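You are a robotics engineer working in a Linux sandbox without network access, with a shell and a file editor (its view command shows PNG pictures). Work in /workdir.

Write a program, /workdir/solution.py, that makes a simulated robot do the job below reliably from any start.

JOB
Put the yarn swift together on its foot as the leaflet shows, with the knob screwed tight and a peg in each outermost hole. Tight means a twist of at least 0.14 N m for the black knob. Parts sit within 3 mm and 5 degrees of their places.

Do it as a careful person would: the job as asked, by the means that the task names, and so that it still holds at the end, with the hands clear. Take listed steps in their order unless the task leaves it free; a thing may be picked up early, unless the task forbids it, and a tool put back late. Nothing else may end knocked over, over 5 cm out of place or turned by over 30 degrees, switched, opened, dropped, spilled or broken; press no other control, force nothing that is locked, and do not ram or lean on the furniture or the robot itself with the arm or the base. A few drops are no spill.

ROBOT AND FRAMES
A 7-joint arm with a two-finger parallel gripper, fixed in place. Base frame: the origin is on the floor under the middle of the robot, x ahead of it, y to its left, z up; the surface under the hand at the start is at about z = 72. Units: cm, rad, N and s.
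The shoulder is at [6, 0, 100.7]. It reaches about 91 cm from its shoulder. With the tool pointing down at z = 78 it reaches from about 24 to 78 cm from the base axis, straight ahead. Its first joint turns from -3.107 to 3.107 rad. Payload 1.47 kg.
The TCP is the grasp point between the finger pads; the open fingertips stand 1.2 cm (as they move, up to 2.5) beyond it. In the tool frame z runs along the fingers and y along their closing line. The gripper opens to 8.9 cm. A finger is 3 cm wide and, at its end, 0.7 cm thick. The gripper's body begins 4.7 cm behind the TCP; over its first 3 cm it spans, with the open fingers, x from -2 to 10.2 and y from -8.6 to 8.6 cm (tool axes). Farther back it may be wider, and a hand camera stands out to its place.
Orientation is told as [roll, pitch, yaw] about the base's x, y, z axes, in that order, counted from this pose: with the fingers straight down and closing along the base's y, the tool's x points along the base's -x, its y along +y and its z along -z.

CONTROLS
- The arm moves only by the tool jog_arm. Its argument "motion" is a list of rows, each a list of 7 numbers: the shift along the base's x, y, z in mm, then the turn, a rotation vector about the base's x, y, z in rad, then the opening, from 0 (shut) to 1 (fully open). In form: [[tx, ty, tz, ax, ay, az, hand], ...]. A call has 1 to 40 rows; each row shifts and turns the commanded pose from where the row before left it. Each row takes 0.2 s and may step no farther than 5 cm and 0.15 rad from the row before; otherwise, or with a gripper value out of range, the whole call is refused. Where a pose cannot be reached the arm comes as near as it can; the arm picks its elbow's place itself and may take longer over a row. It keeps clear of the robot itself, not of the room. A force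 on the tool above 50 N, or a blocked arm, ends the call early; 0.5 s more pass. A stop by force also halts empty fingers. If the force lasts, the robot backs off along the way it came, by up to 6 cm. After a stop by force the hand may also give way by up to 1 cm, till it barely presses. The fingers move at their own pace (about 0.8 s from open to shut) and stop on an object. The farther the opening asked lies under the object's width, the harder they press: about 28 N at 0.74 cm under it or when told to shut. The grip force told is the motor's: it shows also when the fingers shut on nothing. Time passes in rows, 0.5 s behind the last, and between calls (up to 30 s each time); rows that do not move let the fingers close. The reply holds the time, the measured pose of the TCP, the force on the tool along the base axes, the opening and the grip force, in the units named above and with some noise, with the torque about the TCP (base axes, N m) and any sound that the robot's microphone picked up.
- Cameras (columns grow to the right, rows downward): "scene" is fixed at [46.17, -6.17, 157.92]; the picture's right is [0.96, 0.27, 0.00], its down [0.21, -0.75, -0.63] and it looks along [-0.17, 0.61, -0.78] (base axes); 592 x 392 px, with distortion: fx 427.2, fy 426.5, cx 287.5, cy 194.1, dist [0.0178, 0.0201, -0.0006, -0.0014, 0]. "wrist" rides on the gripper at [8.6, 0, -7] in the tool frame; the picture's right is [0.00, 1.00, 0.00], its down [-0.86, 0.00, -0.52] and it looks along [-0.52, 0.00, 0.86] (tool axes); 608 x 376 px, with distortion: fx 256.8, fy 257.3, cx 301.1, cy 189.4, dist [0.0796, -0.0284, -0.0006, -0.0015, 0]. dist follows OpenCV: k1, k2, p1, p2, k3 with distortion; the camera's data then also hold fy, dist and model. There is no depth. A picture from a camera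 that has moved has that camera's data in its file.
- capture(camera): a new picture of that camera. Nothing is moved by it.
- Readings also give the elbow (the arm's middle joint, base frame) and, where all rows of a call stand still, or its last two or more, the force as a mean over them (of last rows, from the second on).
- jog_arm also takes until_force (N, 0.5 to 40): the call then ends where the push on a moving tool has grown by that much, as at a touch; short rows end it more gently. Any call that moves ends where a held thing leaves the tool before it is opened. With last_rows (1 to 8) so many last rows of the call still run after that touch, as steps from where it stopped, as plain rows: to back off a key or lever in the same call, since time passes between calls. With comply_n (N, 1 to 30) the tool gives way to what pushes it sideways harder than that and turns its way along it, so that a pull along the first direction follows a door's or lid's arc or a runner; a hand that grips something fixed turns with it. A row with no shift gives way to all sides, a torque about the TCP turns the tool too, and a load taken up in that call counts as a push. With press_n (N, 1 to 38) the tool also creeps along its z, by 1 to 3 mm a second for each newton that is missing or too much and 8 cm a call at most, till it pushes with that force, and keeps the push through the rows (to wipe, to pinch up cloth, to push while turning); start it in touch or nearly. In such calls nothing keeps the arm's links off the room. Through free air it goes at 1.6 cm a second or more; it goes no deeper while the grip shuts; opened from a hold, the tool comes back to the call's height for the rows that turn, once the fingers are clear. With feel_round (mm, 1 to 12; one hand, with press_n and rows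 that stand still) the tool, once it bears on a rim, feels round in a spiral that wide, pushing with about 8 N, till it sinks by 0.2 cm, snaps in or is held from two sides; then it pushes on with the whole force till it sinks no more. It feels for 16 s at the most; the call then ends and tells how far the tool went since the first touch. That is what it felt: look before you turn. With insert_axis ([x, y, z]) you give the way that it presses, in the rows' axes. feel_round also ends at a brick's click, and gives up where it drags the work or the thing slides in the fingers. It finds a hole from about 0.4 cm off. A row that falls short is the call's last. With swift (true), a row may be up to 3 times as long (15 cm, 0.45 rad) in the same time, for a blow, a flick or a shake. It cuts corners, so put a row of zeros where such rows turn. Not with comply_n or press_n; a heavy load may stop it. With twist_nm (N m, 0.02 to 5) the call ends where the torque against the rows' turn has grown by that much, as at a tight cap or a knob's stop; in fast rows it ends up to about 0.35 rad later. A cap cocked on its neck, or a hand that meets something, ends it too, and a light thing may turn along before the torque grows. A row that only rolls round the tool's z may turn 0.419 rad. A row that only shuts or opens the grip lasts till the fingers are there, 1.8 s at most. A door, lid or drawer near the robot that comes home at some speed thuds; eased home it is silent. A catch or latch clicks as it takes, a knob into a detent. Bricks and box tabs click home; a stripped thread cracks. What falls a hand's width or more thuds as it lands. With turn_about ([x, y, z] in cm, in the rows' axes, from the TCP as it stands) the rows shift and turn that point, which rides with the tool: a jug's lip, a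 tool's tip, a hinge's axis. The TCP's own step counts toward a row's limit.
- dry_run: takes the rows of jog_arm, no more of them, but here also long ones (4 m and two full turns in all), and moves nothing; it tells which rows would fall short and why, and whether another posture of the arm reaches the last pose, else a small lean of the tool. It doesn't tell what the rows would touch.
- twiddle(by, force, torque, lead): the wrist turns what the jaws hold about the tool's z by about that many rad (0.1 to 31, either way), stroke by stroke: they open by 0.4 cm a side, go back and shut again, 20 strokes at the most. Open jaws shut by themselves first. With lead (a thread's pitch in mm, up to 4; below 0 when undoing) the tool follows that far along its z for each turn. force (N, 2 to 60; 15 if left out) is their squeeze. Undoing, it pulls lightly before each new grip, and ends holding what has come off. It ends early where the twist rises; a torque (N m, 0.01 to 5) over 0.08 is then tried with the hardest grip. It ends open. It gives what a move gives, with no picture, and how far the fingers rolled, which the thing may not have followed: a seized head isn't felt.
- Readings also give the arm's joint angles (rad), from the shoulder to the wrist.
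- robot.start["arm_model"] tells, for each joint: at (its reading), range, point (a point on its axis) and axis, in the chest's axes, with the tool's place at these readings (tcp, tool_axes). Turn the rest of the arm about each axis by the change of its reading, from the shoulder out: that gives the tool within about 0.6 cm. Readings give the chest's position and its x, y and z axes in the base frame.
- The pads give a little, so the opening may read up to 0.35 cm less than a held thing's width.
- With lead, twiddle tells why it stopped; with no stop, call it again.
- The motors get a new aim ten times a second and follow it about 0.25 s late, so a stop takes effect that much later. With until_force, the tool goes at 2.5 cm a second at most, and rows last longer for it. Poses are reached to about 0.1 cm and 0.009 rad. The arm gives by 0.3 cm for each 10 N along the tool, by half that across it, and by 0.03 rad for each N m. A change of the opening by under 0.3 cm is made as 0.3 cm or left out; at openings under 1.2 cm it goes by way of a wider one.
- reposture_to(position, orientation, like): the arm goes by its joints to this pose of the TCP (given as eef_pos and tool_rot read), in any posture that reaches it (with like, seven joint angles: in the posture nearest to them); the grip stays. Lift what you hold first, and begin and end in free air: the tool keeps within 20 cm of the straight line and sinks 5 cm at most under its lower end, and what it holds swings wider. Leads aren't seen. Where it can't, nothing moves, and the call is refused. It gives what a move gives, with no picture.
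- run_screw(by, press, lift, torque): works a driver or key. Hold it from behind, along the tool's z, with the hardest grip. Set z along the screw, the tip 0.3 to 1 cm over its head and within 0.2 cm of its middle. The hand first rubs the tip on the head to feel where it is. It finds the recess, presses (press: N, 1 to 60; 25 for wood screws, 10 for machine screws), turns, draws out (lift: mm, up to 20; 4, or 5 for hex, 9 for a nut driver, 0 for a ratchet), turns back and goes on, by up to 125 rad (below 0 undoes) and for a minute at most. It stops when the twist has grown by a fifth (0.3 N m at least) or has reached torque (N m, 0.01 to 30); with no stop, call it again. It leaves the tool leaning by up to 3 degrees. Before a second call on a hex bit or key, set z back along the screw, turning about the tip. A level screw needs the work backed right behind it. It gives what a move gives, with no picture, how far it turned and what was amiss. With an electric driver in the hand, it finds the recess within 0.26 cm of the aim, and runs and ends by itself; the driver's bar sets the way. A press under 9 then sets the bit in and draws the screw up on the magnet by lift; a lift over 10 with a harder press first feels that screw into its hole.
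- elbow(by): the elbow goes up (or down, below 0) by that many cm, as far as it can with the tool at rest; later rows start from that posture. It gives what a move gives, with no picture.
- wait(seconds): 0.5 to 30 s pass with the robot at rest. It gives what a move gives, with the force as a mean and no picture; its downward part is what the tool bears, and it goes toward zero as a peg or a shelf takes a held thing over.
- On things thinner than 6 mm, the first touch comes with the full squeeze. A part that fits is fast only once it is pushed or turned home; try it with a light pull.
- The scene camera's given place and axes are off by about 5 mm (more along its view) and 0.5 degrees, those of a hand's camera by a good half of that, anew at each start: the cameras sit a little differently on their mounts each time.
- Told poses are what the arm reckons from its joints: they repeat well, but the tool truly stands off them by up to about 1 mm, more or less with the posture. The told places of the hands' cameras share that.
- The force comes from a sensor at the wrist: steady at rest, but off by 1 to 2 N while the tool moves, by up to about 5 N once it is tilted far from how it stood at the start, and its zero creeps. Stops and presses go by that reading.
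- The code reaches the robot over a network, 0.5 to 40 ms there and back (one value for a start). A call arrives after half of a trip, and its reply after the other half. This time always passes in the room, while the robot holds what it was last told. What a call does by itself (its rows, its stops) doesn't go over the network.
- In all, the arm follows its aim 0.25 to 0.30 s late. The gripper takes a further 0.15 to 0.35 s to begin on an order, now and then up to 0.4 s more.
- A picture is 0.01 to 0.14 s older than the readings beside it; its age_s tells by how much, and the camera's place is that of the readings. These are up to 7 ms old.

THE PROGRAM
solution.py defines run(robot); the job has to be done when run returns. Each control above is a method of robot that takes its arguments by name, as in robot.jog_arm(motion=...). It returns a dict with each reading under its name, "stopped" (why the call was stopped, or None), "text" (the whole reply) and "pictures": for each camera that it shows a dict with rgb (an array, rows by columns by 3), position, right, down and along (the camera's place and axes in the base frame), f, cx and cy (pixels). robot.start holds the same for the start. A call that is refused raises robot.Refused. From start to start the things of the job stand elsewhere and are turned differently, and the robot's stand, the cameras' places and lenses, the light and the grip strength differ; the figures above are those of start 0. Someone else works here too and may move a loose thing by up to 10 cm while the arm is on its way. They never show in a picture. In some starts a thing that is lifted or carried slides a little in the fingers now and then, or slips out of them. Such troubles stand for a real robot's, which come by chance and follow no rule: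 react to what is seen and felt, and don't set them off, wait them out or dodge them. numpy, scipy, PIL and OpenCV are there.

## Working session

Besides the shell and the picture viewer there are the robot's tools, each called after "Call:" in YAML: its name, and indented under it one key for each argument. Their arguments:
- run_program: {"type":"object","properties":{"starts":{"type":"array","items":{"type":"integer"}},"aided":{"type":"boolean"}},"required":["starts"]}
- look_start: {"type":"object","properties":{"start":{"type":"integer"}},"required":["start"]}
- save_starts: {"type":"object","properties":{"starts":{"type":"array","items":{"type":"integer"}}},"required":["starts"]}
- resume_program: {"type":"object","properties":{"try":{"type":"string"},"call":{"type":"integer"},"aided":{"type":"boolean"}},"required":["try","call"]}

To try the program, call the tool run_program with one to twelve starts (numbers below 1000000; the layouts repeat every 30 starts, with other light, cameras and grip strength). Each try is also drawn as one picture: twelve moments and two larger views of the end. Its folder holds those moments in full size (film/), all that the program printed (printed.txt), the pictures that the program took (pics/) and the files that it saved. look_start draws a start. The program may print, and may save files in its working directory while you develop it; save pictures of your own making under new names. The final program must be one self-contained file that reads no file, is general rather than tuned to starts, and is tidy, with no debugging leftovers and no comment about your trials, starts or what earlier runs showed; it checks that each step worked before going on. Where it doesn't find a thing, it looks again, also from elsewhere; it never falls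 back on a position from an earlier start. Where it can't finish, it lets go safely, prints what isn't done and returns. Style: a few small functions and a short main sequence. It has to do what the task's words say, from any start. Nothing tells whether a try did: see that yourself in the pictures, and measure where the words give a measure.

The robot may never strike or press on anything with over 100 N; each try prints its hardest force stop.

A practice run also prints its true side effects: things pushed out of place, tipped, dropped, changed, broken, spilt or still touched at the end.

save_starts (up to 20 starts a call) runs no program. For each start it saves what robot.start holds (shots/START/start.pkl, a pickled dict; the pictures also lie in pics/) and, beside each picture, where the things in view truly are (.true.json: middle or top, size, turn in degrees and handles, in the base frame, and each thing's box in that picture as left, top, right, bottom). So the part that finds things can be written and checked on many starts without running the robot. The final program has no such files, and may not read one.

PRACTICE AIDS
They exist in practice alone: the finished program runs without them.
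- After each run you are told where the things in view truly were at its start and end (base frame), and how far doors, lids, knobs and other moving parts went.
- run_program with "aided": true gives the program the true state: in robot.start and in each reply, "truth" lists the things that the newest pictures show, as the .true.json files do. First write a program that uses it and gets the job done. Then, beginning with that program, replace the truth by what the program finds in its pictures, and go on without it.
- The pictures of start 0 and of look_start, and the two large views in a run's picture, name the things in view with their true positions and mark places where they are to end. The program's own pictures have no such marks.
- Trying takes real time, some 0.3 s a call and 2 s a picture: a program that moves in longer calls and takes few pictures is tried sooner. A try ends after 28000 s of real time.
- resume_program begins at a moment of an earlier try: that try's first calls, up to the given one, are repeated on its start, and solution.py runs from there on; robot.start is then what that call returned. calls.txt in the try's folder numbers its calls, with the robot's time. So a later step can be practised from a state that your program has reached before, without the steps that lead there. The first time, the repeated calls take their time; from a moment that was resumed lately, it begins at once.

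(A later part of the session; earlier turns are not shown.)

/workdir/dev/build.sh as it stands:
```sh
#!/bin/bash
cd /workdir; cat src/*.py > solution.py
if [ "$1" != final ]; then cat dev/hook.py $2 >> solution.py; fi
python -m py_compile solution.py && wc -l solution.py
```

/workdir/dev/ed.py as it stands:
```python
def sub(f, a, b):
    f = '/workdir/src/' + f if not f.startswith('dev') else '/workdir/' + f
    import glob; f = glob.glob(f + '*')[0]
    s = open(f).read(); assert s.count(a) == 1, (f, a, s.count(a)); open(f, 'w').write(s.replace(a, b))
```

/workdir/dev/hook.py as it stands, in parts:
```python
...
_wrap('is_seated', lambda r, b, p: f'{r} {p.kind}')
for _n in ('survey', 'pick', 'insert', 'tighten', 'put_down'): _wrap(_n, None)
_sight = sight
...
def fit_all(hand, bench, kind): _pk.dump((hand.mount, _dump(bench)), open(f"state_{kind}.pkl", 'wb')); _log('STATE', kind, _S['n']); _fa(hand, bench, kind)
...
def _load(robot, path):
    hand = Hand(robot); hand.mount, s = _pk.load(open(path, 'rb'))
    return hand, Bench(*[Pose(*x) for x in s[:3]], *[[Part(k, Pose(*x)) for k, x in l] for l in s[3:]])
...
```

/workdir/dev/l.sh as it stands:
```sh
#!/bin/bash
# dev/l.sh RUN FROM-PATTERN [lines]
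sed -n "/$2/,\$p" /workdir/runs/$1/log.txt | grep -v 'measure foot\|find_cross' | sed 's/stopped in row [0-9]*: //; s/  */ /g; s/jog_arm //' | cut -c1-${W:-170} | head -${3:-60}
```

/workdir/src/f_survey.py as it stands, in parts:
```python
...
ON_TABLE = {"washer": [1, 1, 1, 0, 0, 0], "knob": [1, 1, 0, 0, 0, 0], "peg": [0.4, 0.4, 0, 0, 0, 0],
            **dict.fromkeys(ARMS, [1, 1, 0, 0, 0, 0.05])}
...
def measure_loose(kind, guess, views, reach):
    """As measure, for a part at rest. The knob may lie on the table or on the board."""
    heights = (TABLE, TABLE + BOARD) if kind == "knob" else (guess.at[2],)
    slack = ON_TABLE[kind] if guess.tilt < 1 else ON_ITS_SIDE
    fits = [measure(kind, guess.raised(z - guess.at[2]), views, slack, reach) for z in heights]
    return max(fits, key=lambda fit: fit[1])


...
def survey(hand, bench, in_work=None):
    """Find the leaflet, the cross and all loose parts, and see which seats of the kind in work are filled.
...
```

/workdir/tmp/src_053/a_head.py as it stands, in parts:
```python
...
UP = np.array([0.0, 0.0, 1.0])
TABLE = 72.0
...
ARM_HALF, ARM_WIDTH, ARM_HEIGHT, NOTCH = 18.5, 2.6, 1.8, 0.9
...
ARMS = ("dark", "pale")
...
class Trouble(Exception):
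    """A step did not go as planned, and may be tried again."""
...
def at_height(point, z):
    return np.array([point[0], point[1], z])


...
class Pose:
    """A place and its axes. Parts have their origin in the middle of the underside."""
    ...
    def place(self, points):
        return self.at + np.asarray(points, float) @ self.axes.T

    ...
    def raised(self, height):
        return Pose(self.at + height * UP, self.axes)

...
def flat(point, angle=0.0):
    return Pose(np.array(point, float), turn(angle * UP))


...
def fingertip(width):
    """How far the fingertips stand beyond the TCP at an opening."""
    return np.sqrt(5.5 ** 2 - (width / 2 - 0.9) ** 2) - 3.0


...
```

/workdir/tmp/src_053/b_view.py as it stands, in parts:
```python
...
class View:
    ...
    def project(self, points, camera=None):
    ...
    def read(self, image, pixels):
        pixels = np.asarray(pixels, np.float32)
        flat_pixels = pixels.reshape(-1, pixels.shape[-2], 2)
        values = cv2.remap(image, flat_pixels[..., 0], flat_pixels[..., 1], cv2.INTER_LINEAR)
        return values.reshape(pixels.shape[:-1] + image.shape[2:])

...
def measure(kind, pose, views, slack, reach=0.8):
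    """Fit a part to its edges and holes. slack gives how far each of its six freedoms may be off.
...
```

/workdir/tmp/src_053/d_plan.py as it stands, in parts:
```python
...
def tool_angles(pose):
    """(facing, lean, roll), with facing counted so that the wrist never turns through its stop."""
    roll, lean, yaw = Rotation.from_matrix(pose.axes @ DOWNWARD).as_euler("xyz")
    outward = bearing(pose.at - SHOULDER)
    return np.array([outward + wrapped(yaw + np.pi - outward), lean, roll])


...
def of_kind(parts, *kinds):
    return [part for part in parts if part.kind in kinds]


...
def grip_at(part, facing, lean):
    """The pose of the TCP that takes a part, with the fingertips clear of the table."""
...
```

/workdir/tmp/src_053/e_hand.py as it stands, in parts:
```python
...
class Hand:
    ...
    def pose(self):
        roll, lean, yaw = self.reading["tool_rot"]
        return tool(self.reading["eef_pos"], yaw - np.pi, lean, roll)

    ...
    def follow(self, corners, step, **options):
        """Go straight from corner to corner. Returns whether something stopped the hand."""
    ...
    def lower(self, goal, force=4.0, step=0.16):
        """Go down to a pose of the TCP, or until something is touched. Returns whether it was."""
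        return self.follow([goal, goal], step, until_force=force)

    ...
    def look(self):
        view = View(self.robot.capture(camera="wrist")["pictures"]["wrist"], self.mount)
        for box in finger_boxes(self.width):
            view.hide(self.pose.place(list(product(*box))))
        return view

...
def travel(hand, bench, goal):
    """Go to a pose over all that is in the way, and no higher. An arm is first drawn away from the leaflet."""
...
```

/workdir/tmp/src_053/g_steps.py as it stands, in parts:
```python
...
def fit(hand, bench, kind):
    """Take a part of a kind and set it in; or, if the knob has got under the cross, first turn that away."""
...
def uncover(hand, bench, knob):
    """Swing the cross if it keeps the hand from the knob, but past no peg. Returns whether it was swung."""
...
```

```bash
cd /workdir && cd dev && python - <<'EOF'
from ed import sub
sub('f_','''    fits = sorted((measure_loose(kind, guess, views, 0.8) for guess in guesses), key=lambda fit: -fit[1])
''','''    fits = [measure_loose(kind, guess, views, 0.8) for guess in guesses]
    if kind in ARMS:
        fits.sort(key=lambda fit: -fit[1])
''')
sub('d_','''"dark": ((-2.0, 0, 0.9), 0.65, 4.2), "pale": ((-3.2, 0, 0.9), 0.65, 4.2)}''','''"dark": ((-2.0, 0, 0), 0.65, 4.2), "pale": ((-3.2, 0, 0), 0.65, 4.2)}''')
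sub('d_','''# Where the pads take a part (in its frame), how far''','''# Where the pads take a part (from its origin; an arm from its very middle), how far''')
sub('d_','''flat(part.pose.at, facing) if part.kind in ARMS''','''flat(part.pose.place(ARM_HEIGHT / 2 * UP), facing) if part.kind in ARMS''')
sub('g_','''def pick(hand, bench, part, seats=None):
    """Measure a loose part from both sides and from just above, take it and lift it off."""
''','''def approach(hand, bench, part, seats=None):
    """Measure a loose part from both sides and check it from just above. Returns the grip and that last picture."""
''')
sub('g_','''    travel(hand, bench, grip_at(part, facing, lean).raised(4.5))
    if measure(part.kind, part.pose, [hand.look()], 0.1 * np.array(ON_TABLE[part.kind]), 0.3)[1] < 0.35:
        raise Trouble(f"the {part.kind} has moved")
    if hand.lower(grip_at(part, facing, lean), force=5.0, step=0.3):
''','''    travel(hand, bench, grip_at(part, facing, lean).raised(4.5))
    view = hand.look()
    if measure(part.kind, part.pose, [view], 0.1 * np.array(ON_TABLE[part.kind]), 0.3)[1] < 0.35:
        raise Trouble(f"the {part.kind} has moved")
    return grip_at(part, facing, lean), view


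def pick(hand, bench, part, seats=None):
    """Take a loose part and lift it off."""
    if hand.lower(approach(hand, bench, part, seats)[0], force=5.0, step=0.3):
''')
sub('g_','''def sight_load(hand, view):
''','''def tip_over(hand, bench, arm):
    """Lay flat an arm that has fallen on its side: one finger pushes, high up, on the face that belongs on top."""
    grip, view = approach(hand, bench, arm)
    upper_edge = np.array([[[x, ARM_WIDTH / 2, z] for x in np.arange(-3.0, 3.1, 0.4)] for z in (0.45, 1.35)])
    colours = view.read(view.rgb, view.project(arm.pose.place(upper_edge)))
    cut = np.linalg.norm(colours[:, 6:10] - np.median(colours[:, [0, 1, 2, -3, -2, -1]], axis=1, keepdims=True), axis=2).mean(1)
    away = arm.pose.axes[:, 2] * (1 if (cut[0] > cut[1]) == (arm.kind == "dark") else -1)
    lean = abs(tool_angles(grip)[1])
    start = at_height(grip.at, TABLE + 1.9 + 1.5 * np.sin(lean) + fingertip(hand.opening) * np.cos(lean))
    arc = [Pose(start + aside * away + up * UP, grip.axes) for aside, up in ((0, 0), (1.2, 0), (2.1, 0.5), (3.3, 0.7))]
    if hand.lower(arc[0]) or hand.follow(arc, 0.2, until_force=5.0):
        raise Trouble(f"the {arm.kind} does not tip over")


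def sight_load(hand, view):
''')
sub('g_','''    """Take a part of a kind and set it in; or, if the knob has got under the cross, first turn that away."""
    if kind == "knob" and uncover(hand, bench, of_kind(bench.loose, kind)[0]):
        return
''','''    """Take a part of a kind and set it in; or else make it ready to be taken."""
    first = of_kind(bench.loose, kind)[0]
    if kind in ARMS and first.pose.tilt > 1:
        return tip_over(hand, bench, first)
    if kind == "knob" and uncover(hand, bench, first):
        return
''')
EOF
cd ..; cp runs/053_start120/state_dark.pkl tmp/st.pkl; cat > tmp/x.py <<'EOF'

def _run(robot):
    hand, bench = _load(robot, '/workdir/tmp/st.pkl')
    survey(hand, bench, 'dark')
    fit_all(hand, bench, 'dark')
EOF
sed -i "s/for _n in ('survey', 'pick', /for _n in ('survey', 'tip_over', 'pick', /" dev/hook.py; dev/build.sh dev tmp/x.py
```

```text
1434 solution.py
```

Call:
resume_program:
  try: "053_start120"
  call: 55
  aided: true

```text
start 120: the program crashed; ended at 500 s after 126 calls; force stops 0; side effects: none; picture: runs/054_start120/film.png
truly, at the start (base frame, cm): brass washer middle [39.5, 27.6, 73.4], turned -49.0 degrees; dark swift arm middle [20.6, 54.2, 72.9], turned -18.0 degrees; pale swift arm middle [19.4, 80.5, 72.9], turned -40.0 degrees; swift peg middle [53.5, 37.2, 77.5], turned -49.0 degrees; swift peg middle [51.0, 40.1, 77.5], turned -49.0 degrees; swift peg middle [50.6, 34.7, 77.5], turned -49.0 degrees; swift peg middle [48.1, 37.6, 77.5], turned -49.0 degrees; black knob middle [24.1, 33.7, 73.0], turned 82.0 degrees
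truly, at the end (base frame, cm): brass washer middle [30.7, 47.7, 77.5], turned -29.0 degrees; dark swift arm middle [11.6, 60.2, 73.3], turned 135.0 degrees; pale swift arm middle [19.4, 80.5, 72.9], turned -40.0 degrees; swift peg middle [53.5, 37.2, 77.5], turned -49.0 degrees; swift peg middle [51.0, 40.1, 77.5], turned -49.0 degrees; swift peg middle [50.6, 34.7, 77.5], turned -49.0 degrees; swift peg middle [48.1, 37.6, 77.5], turned -49.0 degrees; black knob middle [24.1, 33.7, 73.0], turned 82.0 degrees; peg board middle [42.9, 30.5, 73.0], turned -49.0 degrees; leaflet middle [53.8, 63.0, 85.3], turned -43.0 degrees; light switch rocker middle [67.6, 64.7, 119.3], turned to 7.0 degrees (shut -7.0, open 7.0)
truly, parts that move: light switch rocker turns from -7 (shut) to 7 (open) degrees: 7 at the start, 7 to 7 on the way, 7 at the end
Traceback (most recent call last):
  File "solution.py", line 1425, in run
    try: _run(_Rec(robot))
         ~~~~^^^^^^^^^^^^^
  File "solution.py", line 1434, in _run
    fit_all(hand, bench, 'dark')
    ~~~~~~~^^^^^^^^^^^^^^^^^^^^^
  File "solution.py", line 1414, in fit_all
    def fit_all(hand, bench, kind): _pk.dump((hand.mount, _dump(bench)), open(f"state_{kind}.pkl", 'wb')); _log('STATE', kind, _S['n']); _fa(hand, bench, kind)
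                                                                                                                                         ~~~^^^^^^^^^^^^^^^^^^^
  File "solution.py", line 1331, in fit_all
    raise Stuck(f"the {kind} does not go into its place")
<run_path>.Stuck: the dark does not go into its place
```

```bash
cd /workdir && dev/l.sh 054_start120 'survey' 70 | grep -v 'sight peg\|sight knob\|sight pale'
```

```text
survey dark
 [2] pic 0 [13.2, 58.18, 105.93] [0.0, 0.002, -0.74]
 [4] pic 1 [29.94, 51.13, 106.07] [0.0, 0.117, -2.312]
 [6] pic 2 [41.88, 33.36, 105.95] [0.002, 0.002, 2.403]
 measure dark [30.69 47.7 77.7 ] ang 17.3 tilt 0.0 moved [ 0. -0. 0.] share 0.11 views 3 | err [ 8.19 -6. 5.3 ] truetilt 90
 measure dark [30.68 47.68 77.17] ang 17.0 tilt 0.5 moved [-0.02 -0.09 -0.53] share 0.13 views 3 | err [ 8.17 -6.02 4.77] truetilt 90
 is_seated False dark
 sight dark [21.68 53.98 73.3 ] [ 0.03 -0.02 0. ] ;
STATE dark 6
tip_over dark
 [8] pic 3 [15.22, 54.15, 85.14] [0.0, -0.002, -1.904]
 [10] pic 4 [28.53, 49.45, 85.17] [-0.002, -0.002, -1.9]
 measure dark [21.72 54.25 73.3 ] ang 71.2 tilt 90.0 moved [0.03 0.27 0. ] share 0.80 views 2 | err [0.07 0.26 0. ] truetilt 90
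 [12] pic 5 [21.92, 52.08, 79.63] [0.0, 0.001, -1.893]
 measure dark [21.72 54.24 73.28] ang 71.2 tilt 90.0 moved [-0. -0. -0.02] share 0.88 views 1 | err [ 0.07 0.25 -0.02] truetilt 90
 [13] t=167.1 [21.92, 52.08, 76.34] F [0.4, 0.6, -0.3] w 4.25 
 [14] t=172.7 [18.8, 53.21, 76.95] F [0.5, 0.5, -0.2] w 4.25 
survey dark
 [17] pic 6 [13.21, 58.26, 105.96] [-0.002, -0.002, -0.74]
 [19] pic 7 [29.89, 51.27, 106.03] [0.004, 0.122, -2.309]
 [21] pic 8 [41.95, 33.34, 105.99] [-0.004, 0.0, 2.403]
 measure dark [30.69 47.7 77.7 ] ang 14.7 tilt 0.0 moved [0. 0. 0.] share 0.15 views 3 | err [ 9.89 -6.7 5.3 ] truetilt 90
 measure dark [30.65 47.78 77.51] ang 14.8 tilt 0.4 moved [-0.05 0.01 -0.19] share 0.10 views 3 | err [ 9.85 -6.62 5.11] truetilt 90
 is_seated False dark
 sight dark [19.95 54.67 73.3 ] [-0.02 -0.07 0. ] ;
tip_over dark
 [23] pic 9 [13.58, 55.03, 85.08] [0.0, -0.003, -1.962]
 [25] pic 10 [26.53, 49.9, 85.14] [0.0, -0.003, -1.962]
 measure dark [19.97 54.86 73.3 ] ang 67.7 tilt 90.0 moved [0.02 0.18 0. ] share 0.83 views 2 | err [0. 0.11 0. ] truetilt 90
 [27] pic 11 [20.11, 52.62, 79.65] [0.006, 0.001, -1.96]
 measure dark [19.96 54.84 73.31] ang 67.7 tilt 90.0 moved [-0. -0.01 0.01] share 0.85 views 1 | err [-0. 0.1 0.01] truetilt 90
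 [28] t=211.5 [20.05, 52.66, 76.41] F [0.5, 0.5, -0.3] w 4.17 
 [29] t=217.1 [16.96, 53.9, 76.91] F [0.4, 0.3, -0.1] w 4.21 
survey dark
 [32] pic 12 [13.34, 58.18, 106.08] [0.001, 0.002, -0.74]
 [34] pic 13 [29.85, 51.18, 105.96] [0.0, 0.117, -2.307]
 [36] pic 14 [41.98, 33.38, 106.03] [0.002, 0.0, 2.4]
 measure dark [30.67 47.7 77.7 ] ang 18.7 tilt 0.0 moved [-0.01 -0. 0. ] share 0.15 views 3 | err [11.67 -7.5 5.3 ] truetilt 90
 measure dark [30.65 47.73 77.31] ang 17.2 tilt 1.1 moved [-0.04 -0.04 -0.39] share 0.15 views 3 | err [11.67 -7.47 4.91] truetilt 90
 is_seated False dark
 sight dark [18.14 55.51 73.3 ] [-0.06 -0.1 0. ] ;
tip_over dark
 [38] pic 15 [11.74, 56.41, 85.1] [-0.002, 0.002, -2.032]
 [40] pic 16 [24.3, 50.19, 85.14] [0.003, -0.002, -2.04]
 measure dark [18.16 55.66 73.3 ] ang 63.6 tilt 90.0 moved [0.02 0.16 0. ] share 0.81 views 2 | err [-0.04 0.06 0. ] truetilt 90
 [42] pic 17 [18.0, 53.44, 79.66] [-0.002, 0.004, -2.026]
 measure dark [18.16 55.66 73.32] ang 63.6 tilt 90.0 moved [-0. -0. 0.02] share 0.89 views 1 | err [-0.04 0.06 0.02] truetilt 90
 [43] t=256.2 [18.06, 53.49, 76.38] F [0.0, 0.9, -0.5] w 4.25 
 [44] t=261.8 [15.14, 54.99, 76.98] F [-0.3, 1.0, 0.0] w 4.25 
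survey dark
 [47] pic 18 [13.2, 58.31, 105.93] [0.0, -0.003, -0.738]
 [49] pic 19 [29.88, 51.09, 106.09] [0.0, 0.119, -2.309]
 [51] pic 20 [41.93, 33.53, 105.97] [-0.003, 0.002, 2.4]
 measure dark [30.68 47.69 77.7 ] ang 13.6 tilt 0.0 moved [-0. 0.01 0. ] share 0.13 views 3 | err [13.28 -8.31 5.3 ] truetilt 90
 measure dark [30.65 47.73 77.52] ang 14.2 tilt 1.0 moved [-0.04 -0.04 -0.18] share 0.14 views 3 | err [13.26 -8.27 5.12] truetilt 90
 is_seated False dark
 sight dark [16.63 56.35 73.3 ] [ 0.01 -0.09 0. ] ;
tip_over dark
```

```bash
cd /workdir && cat dev/build.sh && wc -l src/* && cat src/g_steps.py
```

```text
#!/bin/bash
cd /workdir; cat src/*.py > solution.py
if [ "$1" != final ]; then cat dev/hook.py $2 >> solution.py; fi
python -m py_compile solution.py && wc -l solution.py
  169 src/a_head.py
  290 src/b_view.py
  104 src/c_find.py
  176 src/d_plan.py
  118 src/e_hand.py
  138 src/f_survey.py
  351 src/g_steps.py
 1346 total


# ------------------------------------------------------------------ taking and fitting parts

IN_HAND = {"washer": [0.3, 0.3, 0.3, 0, 0, 0], "knob": [0.3, 0.3, 0.1, 0, 0, 0], "peg": [0.1, 0.05, 0.2, 0.05, 0.05, 0],
           **dict.fromkeys(ARMS, [0.5, 0.05, 0.4, 0, 0.07, 0.005])}
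PEG_AS_GRIPPED = [0.08, 0.06, 0.02, 0.03, 0.03, 0]
# Heights above its seat: where a part meets its mate, and under which it has passed every edge.
ENTRY = {"washer": 3.5, "dark": 3.0, "pale": 2.1, "knob": 1.1, "peg": TENON}
CLEAR = {"washer": 0.8, "dark": 0.6, "pale": 0.5}
PEG_STAGES = (0.55, 0.85, 1.3)
# Offsets to try, with x toward the camera.
SEARCH = [np.zeros(3)] * 2 + [radius * heading(a) for radius, count in ((0.08, 2), (0.16, 6), (0.32, 12))
                              for a in np.linspace(0, 2 * np.pi, count, endpoint=False)]


def approach(hand, bench, part, seats=None):
    """Measure a loose part from both sides and check it from just above. Returns the grip and that last picture."""
    score, facing, lean = best_grip(bench, part, seats)
    if score < 0:
        raise Trouble(f"no room to take the {part.kind}")
    above = grip_at(part, facing, lean).raised(10)
    views = [look_from(hand, bench, above.nudged(np.array([0, side, 0, 0, 0, 0]))) for side in (-7, 7)]
    part.pose, share = measure_loose(part.kind, part.pose, views, 0.6)
    score, facing, lean = best_grip(bench, part, seats)
    if share < 0.4 or score < 0:
        raise Trouble(f"the {part.kind} is not where it was")
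    hand.opening = HOLD[part.kind][2]
    travel(hand, bench, grip_at(part, facing, lean).raised(4.5))
    view = hand.look()
    if measure(part.kind, part.pose, [view], 0.1 * np.array(ON_TABLE[part.kind]), 0.3)[1] < 0.35:
        raise Trouble(f"the {part.kind} has moved")
    return grip_at(part, facing, lean), view


def pick(hand, bench, part, seats=None):
    """Take a loose part and lift it off."""
    if hand.lower(approach(hand, bench, part, seats)[0], force=5.0, step=0.3):
        raise Trouble(f"the fingers met something at the {part.kind}")
    hand.open_to(0.0)
    if abs(hand.width - WIDTH[part.kind]) > 0.35:
        hand.open_to(HOLD[part.kind][2])
        raise Trouble(f"the fingers missed the {part.kind}")
    bench.loose.remove(part)
    hand.load = in_fingers(hand.pose, part)
    hand.as_gripped, hand.taken_from = hand.load.pose, hand.held
    hand.move(hand.pose.raised(3.0), step=1.0)


def tip_over(hand, bench, arm):
    """Lay flat an arm that has fallen on its side: one finger pushes, high up, on the face that belongs on top."""
    grip, view = approach(hand, bench, arm)
    upper_edge = np.array([[[x, ARM_WIDTH / 2, z] for x in np.arange(-3.0, 3.1, 0.4)] for z in (0.45, 1.35)])
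    colours = view.read(view.rgb, view.project(arm.pose.place(upper_edge)))
    cut = np.linalg.norm(colours[:, 6:10] - np.median(colours[:, [0, 1, 2, -3, -2, -1]], axis=1, keepdims=True), axis=2).mean(1)
    away = arm.pose.axes[:, 2] * (1 if (cut[0] > cut[1]) == (arm.kind == "dark") else -1)
    lean = abs(tool_angles(grip)[1])
    start = at_height(grip.at, TABLE + 1.9 + 1.5 * np.sin(lean) + fingertip(hand.opening) * np.cos(lean))
    arc = [Pose(start + aside * away + up * UP, grip.axes) for aside, up in ((0, 0), (1.2, 0), (2.1, 0.5), (3.3, 0.7))]
    if hand.lower(arc[0]) or hand.follow(arc, 0.2, until_force=5.0):
        raise Trouble(f"the {arm.kind} does not tip over")


def sight_load(hand, view):
    """Measure how the part sits in the fingers, where it may have slid."""
    kind = hand.load.kind
    view = view.whole() if kind == "peg" else view
    guesses = [hand.pose @ hand.as_gripped, hand.held]
    pose, share = max((measure(kind, guess, [view], IN_HAND[kind], 0.7) for guess in guesses), key=lambda fit: round(fit[1], 1))
    if share > 0.3:
        hand.load.pose = hand.pose.inverse() @ pose


def sight_seat(hand, bench, seat):
    """Hold the load over its seat and measure both in one picture. Returns the seat's place in the room."""
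    travel(hand, bench, (bench.cross @ seat @ hand.load.pose.inverse()).raised(HOVER[hand.load.kind]))
    view = hand.look()
    sight_load(hand, view)
    sight_cross(bench, [view])
    return bench.cross @ seat


def check_peg(hand, view):
    """A peg that has slid in the fingers cannot be aimed, for the camera does not tell how low it hangs."""
    gripped = hand.pose @ hand.as_gripped
    if np.linalg.norm(measure("peg", gripped, [view.whole()], IN_HAND["peg"], 0.7)[0].at - gripped.at) > 0.28:
        raise Trouble("the peg has slid in the fingers")


def look_down_hole(hand, bench, seat):
    """A picture from where the held peg hangs over its seat, but does not cover the hole."""
    hover = (seat @ hand.load.pose.inverse()).raised(HOVER["peg"])
    travel(hand, bench, Pose(hover.at - 1.2 * heading(tool_angles(hover)[0]), hover.axes))
    return hand.look()


def centred_on_hole(view, seat):
    hole = centre_hole(view, seat.at + TENON * UP, np.eye(3))
    return Pose(hole - TENON * UP, seat.axes) if apart(hole, seat.at) < 0.5 else seat


def sight_hole(hand, bench, seat):
    """As sight_seat, for a peg. The aim is a shade outward, where the arm's yielding helps the peg in."""
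    view = look_down_hole(hand, bench, bench.cross @ seat)
    check_peg(hand, view)
    pose, share = measure("peg", hand.pose @ hand.as_gripped, [view.whole()], PEG_AS_GRIPPED, 0.4)
    if share > 0.3:
        seen = hand.pose.inverse() @ pose
        hand.load.pose = Pose(seen.at + (hand.as_gripped.at - seen.at) * [0.5, 0, 0.5], seen.axes)
    sight_cross(bench, [view], near_hub=False)
    hole = centred_on_hole(view, bench.cross @ seat)
    return Pose(hole.at + 0.02 * heading(bearing(hole.at - bench.cross.at)), hole.axes)


def let_go(hand):
    hand.open_to(HOLD[hand.load.kind][2])


def sink(hand, goal):
    """Lower the load until it is at goal or gets no farther. Returns how high above goal it stays."""
    height = hand.held.at[2] - goal.at[2]
    for _ in range(4):
        before, touched = height, hand.lower(hand.pose.raised(-height), force=3.0)
        height = hand.held.at[2] - goal.at[2]
        if not touched or not 0.15 < height < before - 0.15:
            break
    return height


def slip_on(hand, goal):
    """Slide the washer or an arm down the spindle, which has a step in it."""
    kind = hand.load.kind
    for _ in range(3):
        height = sink(hand, goal)
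        if not CLEAR[kind] < height < ENTRY[kind] - 0.5:
            return height < CLEAR[kind]
        hand.feel_round(1.5)
    return False


def set_on_thread(hand, goal):
    """Lower the knob over the spindle's tip. Caught on top of that, it stays 4 mm higher."""
    highest = KNOB_ON_THREAD + 0.2 - goal.at[2]
    if sink(hand, goal) > highest:
        hand.feel_round(3.0)
    return sink(hand, goal) < highest and hand.is_held()


def guide_in(hand, goal, hub):
    """Lower a peg in stages, watching the arm under it. That yields to the least push, and its swing tosses pegs out."""
    arm, level = flat(hub, bearing(goal.at - hub)), hand.look_past_peg()
    check_peg(hand, level)
    for depth in PEG_STAGES:
        hand.lower(hand.pose.raised(CROSS_TOP - depth - hand.held.at[2]), force=2.5, step=0.08)
        if depth < PEG_STAGES[-1] and sag_between(level, hand.look_past_peg(), arm) > 0.2:
            return False
    return True


def insert(hand, bench, seats):
    """Carry the load to the best of its seats and lower it in, trying round about if it misses."""
    kind, seat = hand.load.kind, best_seat(bench, hand.load, seats)[1]
    for offset in SEARCH:
        goal = (sight_hole if kind == "peg" else sight_seat)(hand, bench, seat)
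        goal.at += flat(0 * UP, tool_angles(hand.pose)[0]).place(offset)
        hand.bring(goal.raised(ENTRY[kind] + 0.4))
        lower_in = {"knob": set_on_thread, "peg": partial(guide_in, hub=bench.cross.at)}.get(kind, slip_on)
        if lower_in(hand, goal):
            let_go(hand)
            return
        hand.move(hand.pose.raised(goal.at[2] + ENTRY[kind] + 0.6 - hand.held.at[2]), step=0.1)
    raise Trouble(f"the {kind} does not find its seat")


def tighten(hand, bench):
    """Screw the knob down from straight above until the twist rises."""
    knob = Part("knob", flat(at_height(bench.cross.at, KNOB_ON_THREAD)))
    grip = grip_at(knob, tool_angles(hand.pose)[0], 0.0)
    hand.move(grip, step=0.5)
    hand.move(grip)
    for _ in range(5):
        hand.order("twiddle", by=15.0, force=15.0, torque=TIGHT, lead=1.25)
        hand.opening = HOLD["knob"][2]
        if hand.width < WIDTH["knob"] - 0.7:
            raise Trouble("the knob is not on the spindle")
        if "torque asked" in (hand.reading["stopped"] or ""):
            return
    raise Stuck("the knob does not come tight")


def next_hole(bench):
    """An empty outermost hole: opposite a lone peg, so that the cross stays level, and the one by the block last."""
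    holes = PLACES["peg"]
    block = np.mean([peg.pose.at for peg in of_kind(bench.loose, "peg")], axis=0)
    last = np.argmin(apart(bench.cross.place(holes), block))
    filled = [any(apart(hole, peg.pose.at) < 1 for peg in of_kind(bench.fitted, "peg")) for hole in holes]
    empty = [k for k in (last + np.array([1, 3, 2, 0])) % 4 if not filled[k]]
    return holes[max(empty, key=lambda k: filled[(k + 2) % 4])]


def fit(hand, bench, kind):
    """Take a part of a kind and set it in; or else make it ready to be taken."""
    first = of_kind(bench.loose, kind)[0]
    if kind in ARMS and first.pose.tilt > 1:
        return tip_over(hand, bench, first)
    if kind == "knob" and uncover(hand, bench, first):
        return
    seats = seats_at(kind, next_hole(bench) if kind == "peg" else PLACES[kind][0])
    pick(hand, bench, max(of_kind(bench.loose, kind), key=lambda part: best_grip(bench, part, seats)[0]), seats)
    insert(hand, bench, seats)
    if kind == "knob":
        tighten(hand, bench)


def cross_merit(bench, angle, knob):
    """How well a cross at this angle keeps clear of the pegs and the loose arms and lets the hand get at the knob."""
    trial = replace(bench, cross=flat(bench.cross.at, angle), fitted=[Part(kind, seats_at(kind, 0 * UP)[0]) for kind in ARMS],
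                    loose=of_kind(bench.loose, "peg", "block", "knob"))
    arms = np.vstack([arm.bulk(trial.cross) for arm in trial.fitted])
    to_pegs = min([gaps(arms, peg.bulk())[0].min() for peg in of_kind(bench.loose, "peg")], default=9.0)
    to_pale = min([gaps(trial.fitted[0].bulk(trial.cross), arm.bulk())[0].min() for arm in of_kind(bench.loose, "pale")], default=9.0)
    farthest = apart(trial.cross.place(hole_points("cross")), SHOULDER).max()
    to_knob = min(best_grip(trial, knob)[0] / 0.7, gaps(arms, knob.bulk())[0].min() / 2) if knob else 1.0
    return min(to_pegs / 3, to_pale / 1.5, to_knob, 1.0) + 0.01 * to_pegs - 0.02 * (farthest - apart(bench.foot.at, SHOULDER) - 12)


def best_cross(bench, knob):
    return max((cross_merit(bench, angle, knob), angle) for angle in np.radians(np.arange(0, 180, 7.5)))


def swing_cross(hand, bench, angle):
    """Turn the cross, which spins freely, with an arm between the open fingers."""
    hand.opening = HOLD["pale"][2]
    play = np.sign(angle - bench.cross.angle) * (hand.opening - ARM_WIDTH) / 2 / HOLES[-2]
    angles, obstacles = np.linspace(bench.cross.angle, angle + play, 8), replace(bench, fitted=[]).obstacles()
    ways = [[tool(bench.cross.at + HOLES[-2] * heading(a + arm) + (0.5 + fingertip(hand.opening)) * UP, a + arm + flip) for a in angles]
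            for arm in np.arange(4) * np.pi / 2 for flip in (0, np.pi)]
    way = max(ways, key=lambda poses: min(rating(bench, pose, hand.opening, obstacles) for pose in poses))
    travel(hand, bench, way[0].raised(3.0))
    if hand.lower(way[0]) or hand.follow(way, 0.3, until_force=5.0):
        raise Trouble("the cross does not turn")
    bench.cross = flat(bench.cross.at, angle)


def uncover(hand, bench, knob):
    """Swing the cross if it keeps the hand from the knob, but past no peg. Returns whether it was swung."""
    now = bench.cross.angle
    angles = [now]
    if cross_merit(bench, now, knob) < 0.5:
        for side in (-1, 1):
            angles += takewhile(lambda angle: cross_merit(bench, angle, None) > 0.4, now + side * np.radians(np.arange(10, 61, 5)))
    best = max(angles, key=lambda angle: cross_merit(bench, angle, knob) - 0.1 * abs(angle - now))
    if best != now:
        swing_cross(hand, bench, best)
    return best != now


def free_spot(bench):
    """A place on the bare table, near the foot, that stays free when the cross is on."""
    spots = [bench.cross.place(radius * heading(angle)) for radius in (11, 13, 15, 17, 19)
             for angle in np.radians([a + b for a in (45, 135, 225, 315) for b in (-12, 0, 12)])]
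    spots = [at_height(spot, TABLE) for spot in spots]
    disc = np.array([radius * heading(angle) for radius in (1.5, 3, 4.5) for angle in SPINS[::3]])

    def merit(spot):
        table, seen = np.sum([view.sample(["table"], spot + disc) for view in bench.views], axis=0)
        room = gaps(Part("knob", flat(spot)).bulk(), bench.obstacles())[0].min()
        to_leaflet = -bench.leaflet.local(spot)[0]
        return 10 * table.sum() / max(seen.sum(), 1) + 0.3 * min(room, 5, to_leaflet - 6) - 0.02 * apart(spot, SHOULDER)

    return max(spots, key=merit)


def put_down(hand, bench, spot):
    """Set the load down at a pose and draw the hand back."""
    if hand.load.kind == "peg":
        view = look_down_hole(hand, bench, spot)
        sight_load(hand, view)
        spot = centred_on_hole(view, spot)
        hand.bring(spot.raised(TENON + 0.8))
    else:
        travel(hand, bench, (spot @ hand.load.pose.inverse()).raised(3.0))
    if sink(hand, spot) > 0.8:
        hand.feel_round(3.0)
    let_go(hand)


def move_aside(hand, bench, part):
    pick(hand, bench, part)
    put_down(hand, bench, Pose(free_spot(bench), hand.held.axes))


def free_hand(hand, bench):
    """Put back what the hand still holds, or else lower it until it bears on something; then draw the hand up."""
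    with suppress(Trouble):
        if hand.load:
            put_down(hand, bench, hand.taken_from)
    with suppress(Trouble):
        if hand.load:
            sink(hand, flat(at_height(hand.held.at, TABLE)))
            let_go(hand)
    hand.follow([hand.pose.raised(4.0)], step=1.0)


def attempt(step, hand, bench, what):
    """Run a step, and leave the hand empty and clear whatever comes of it."""
    try:
        step(hand, bench, what)
    except Trouble as trouble:
        print(f"{trouble}; looking again")
    finally:
        free_hand(hand, bench)


def lay_out_cross(hand, bench):
    """Choose how the cross is to stand; move the knob aside if it would be in the way."""
    best_merit, best_angle = best_cross(bench, None)
    for _ in range(3):
        knob = of_kind(bench.loose, "knob")[0]
        merit, angle = best_cross(bench, knob)
        if merit > min(0.8, best_merit - 0.1):
            break
        bench.cross = flat(bench.cross.at, best_angle)
        attempt(move_aside, hand, bench, knob)
        survey(hand, bench)
    bench.cross = flat(bench.cross.at, angle)


def fit_all(hand, bench, kind):
    """Fit the parts of a kind until the pictures show them seated."""
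    for _ in range(4 * KIT[kind] + 4):
        attempt(fit, hand, bench, kind)
        survey(hand, bench, kind)
        if len(of_kind(bench.fitted, kind)) == KIT[kind]:
            return
    raise Stuck(f"the {kind} does not go into its place")


def run(robot):
    hand, to_fit = Hand(robot), list(KIT)
    try:
        bench = get_bearings(hand)
        survey(hand, bench)
        for kind in KIT:
            if kind == "dark":
                lay_out_cross(hand, bench)
            fit_all(hand, bench, kind)
            to_fit.remove(kind)
        print("The swift is put together.")
    except (Stuck, Trouble) as cause:
        print(f"Not done: {', '.join(to_fit)} ({cause})")
```

```bash
cd /workdir; cat tmp/x.py
```

```text
def _run(robot):
    hand, bench = _load(robot, '/workdir/tmp/st.pkl')
    survey(hand, bench, 'dark')
    fit_all(hand, bench, 'dark')
```

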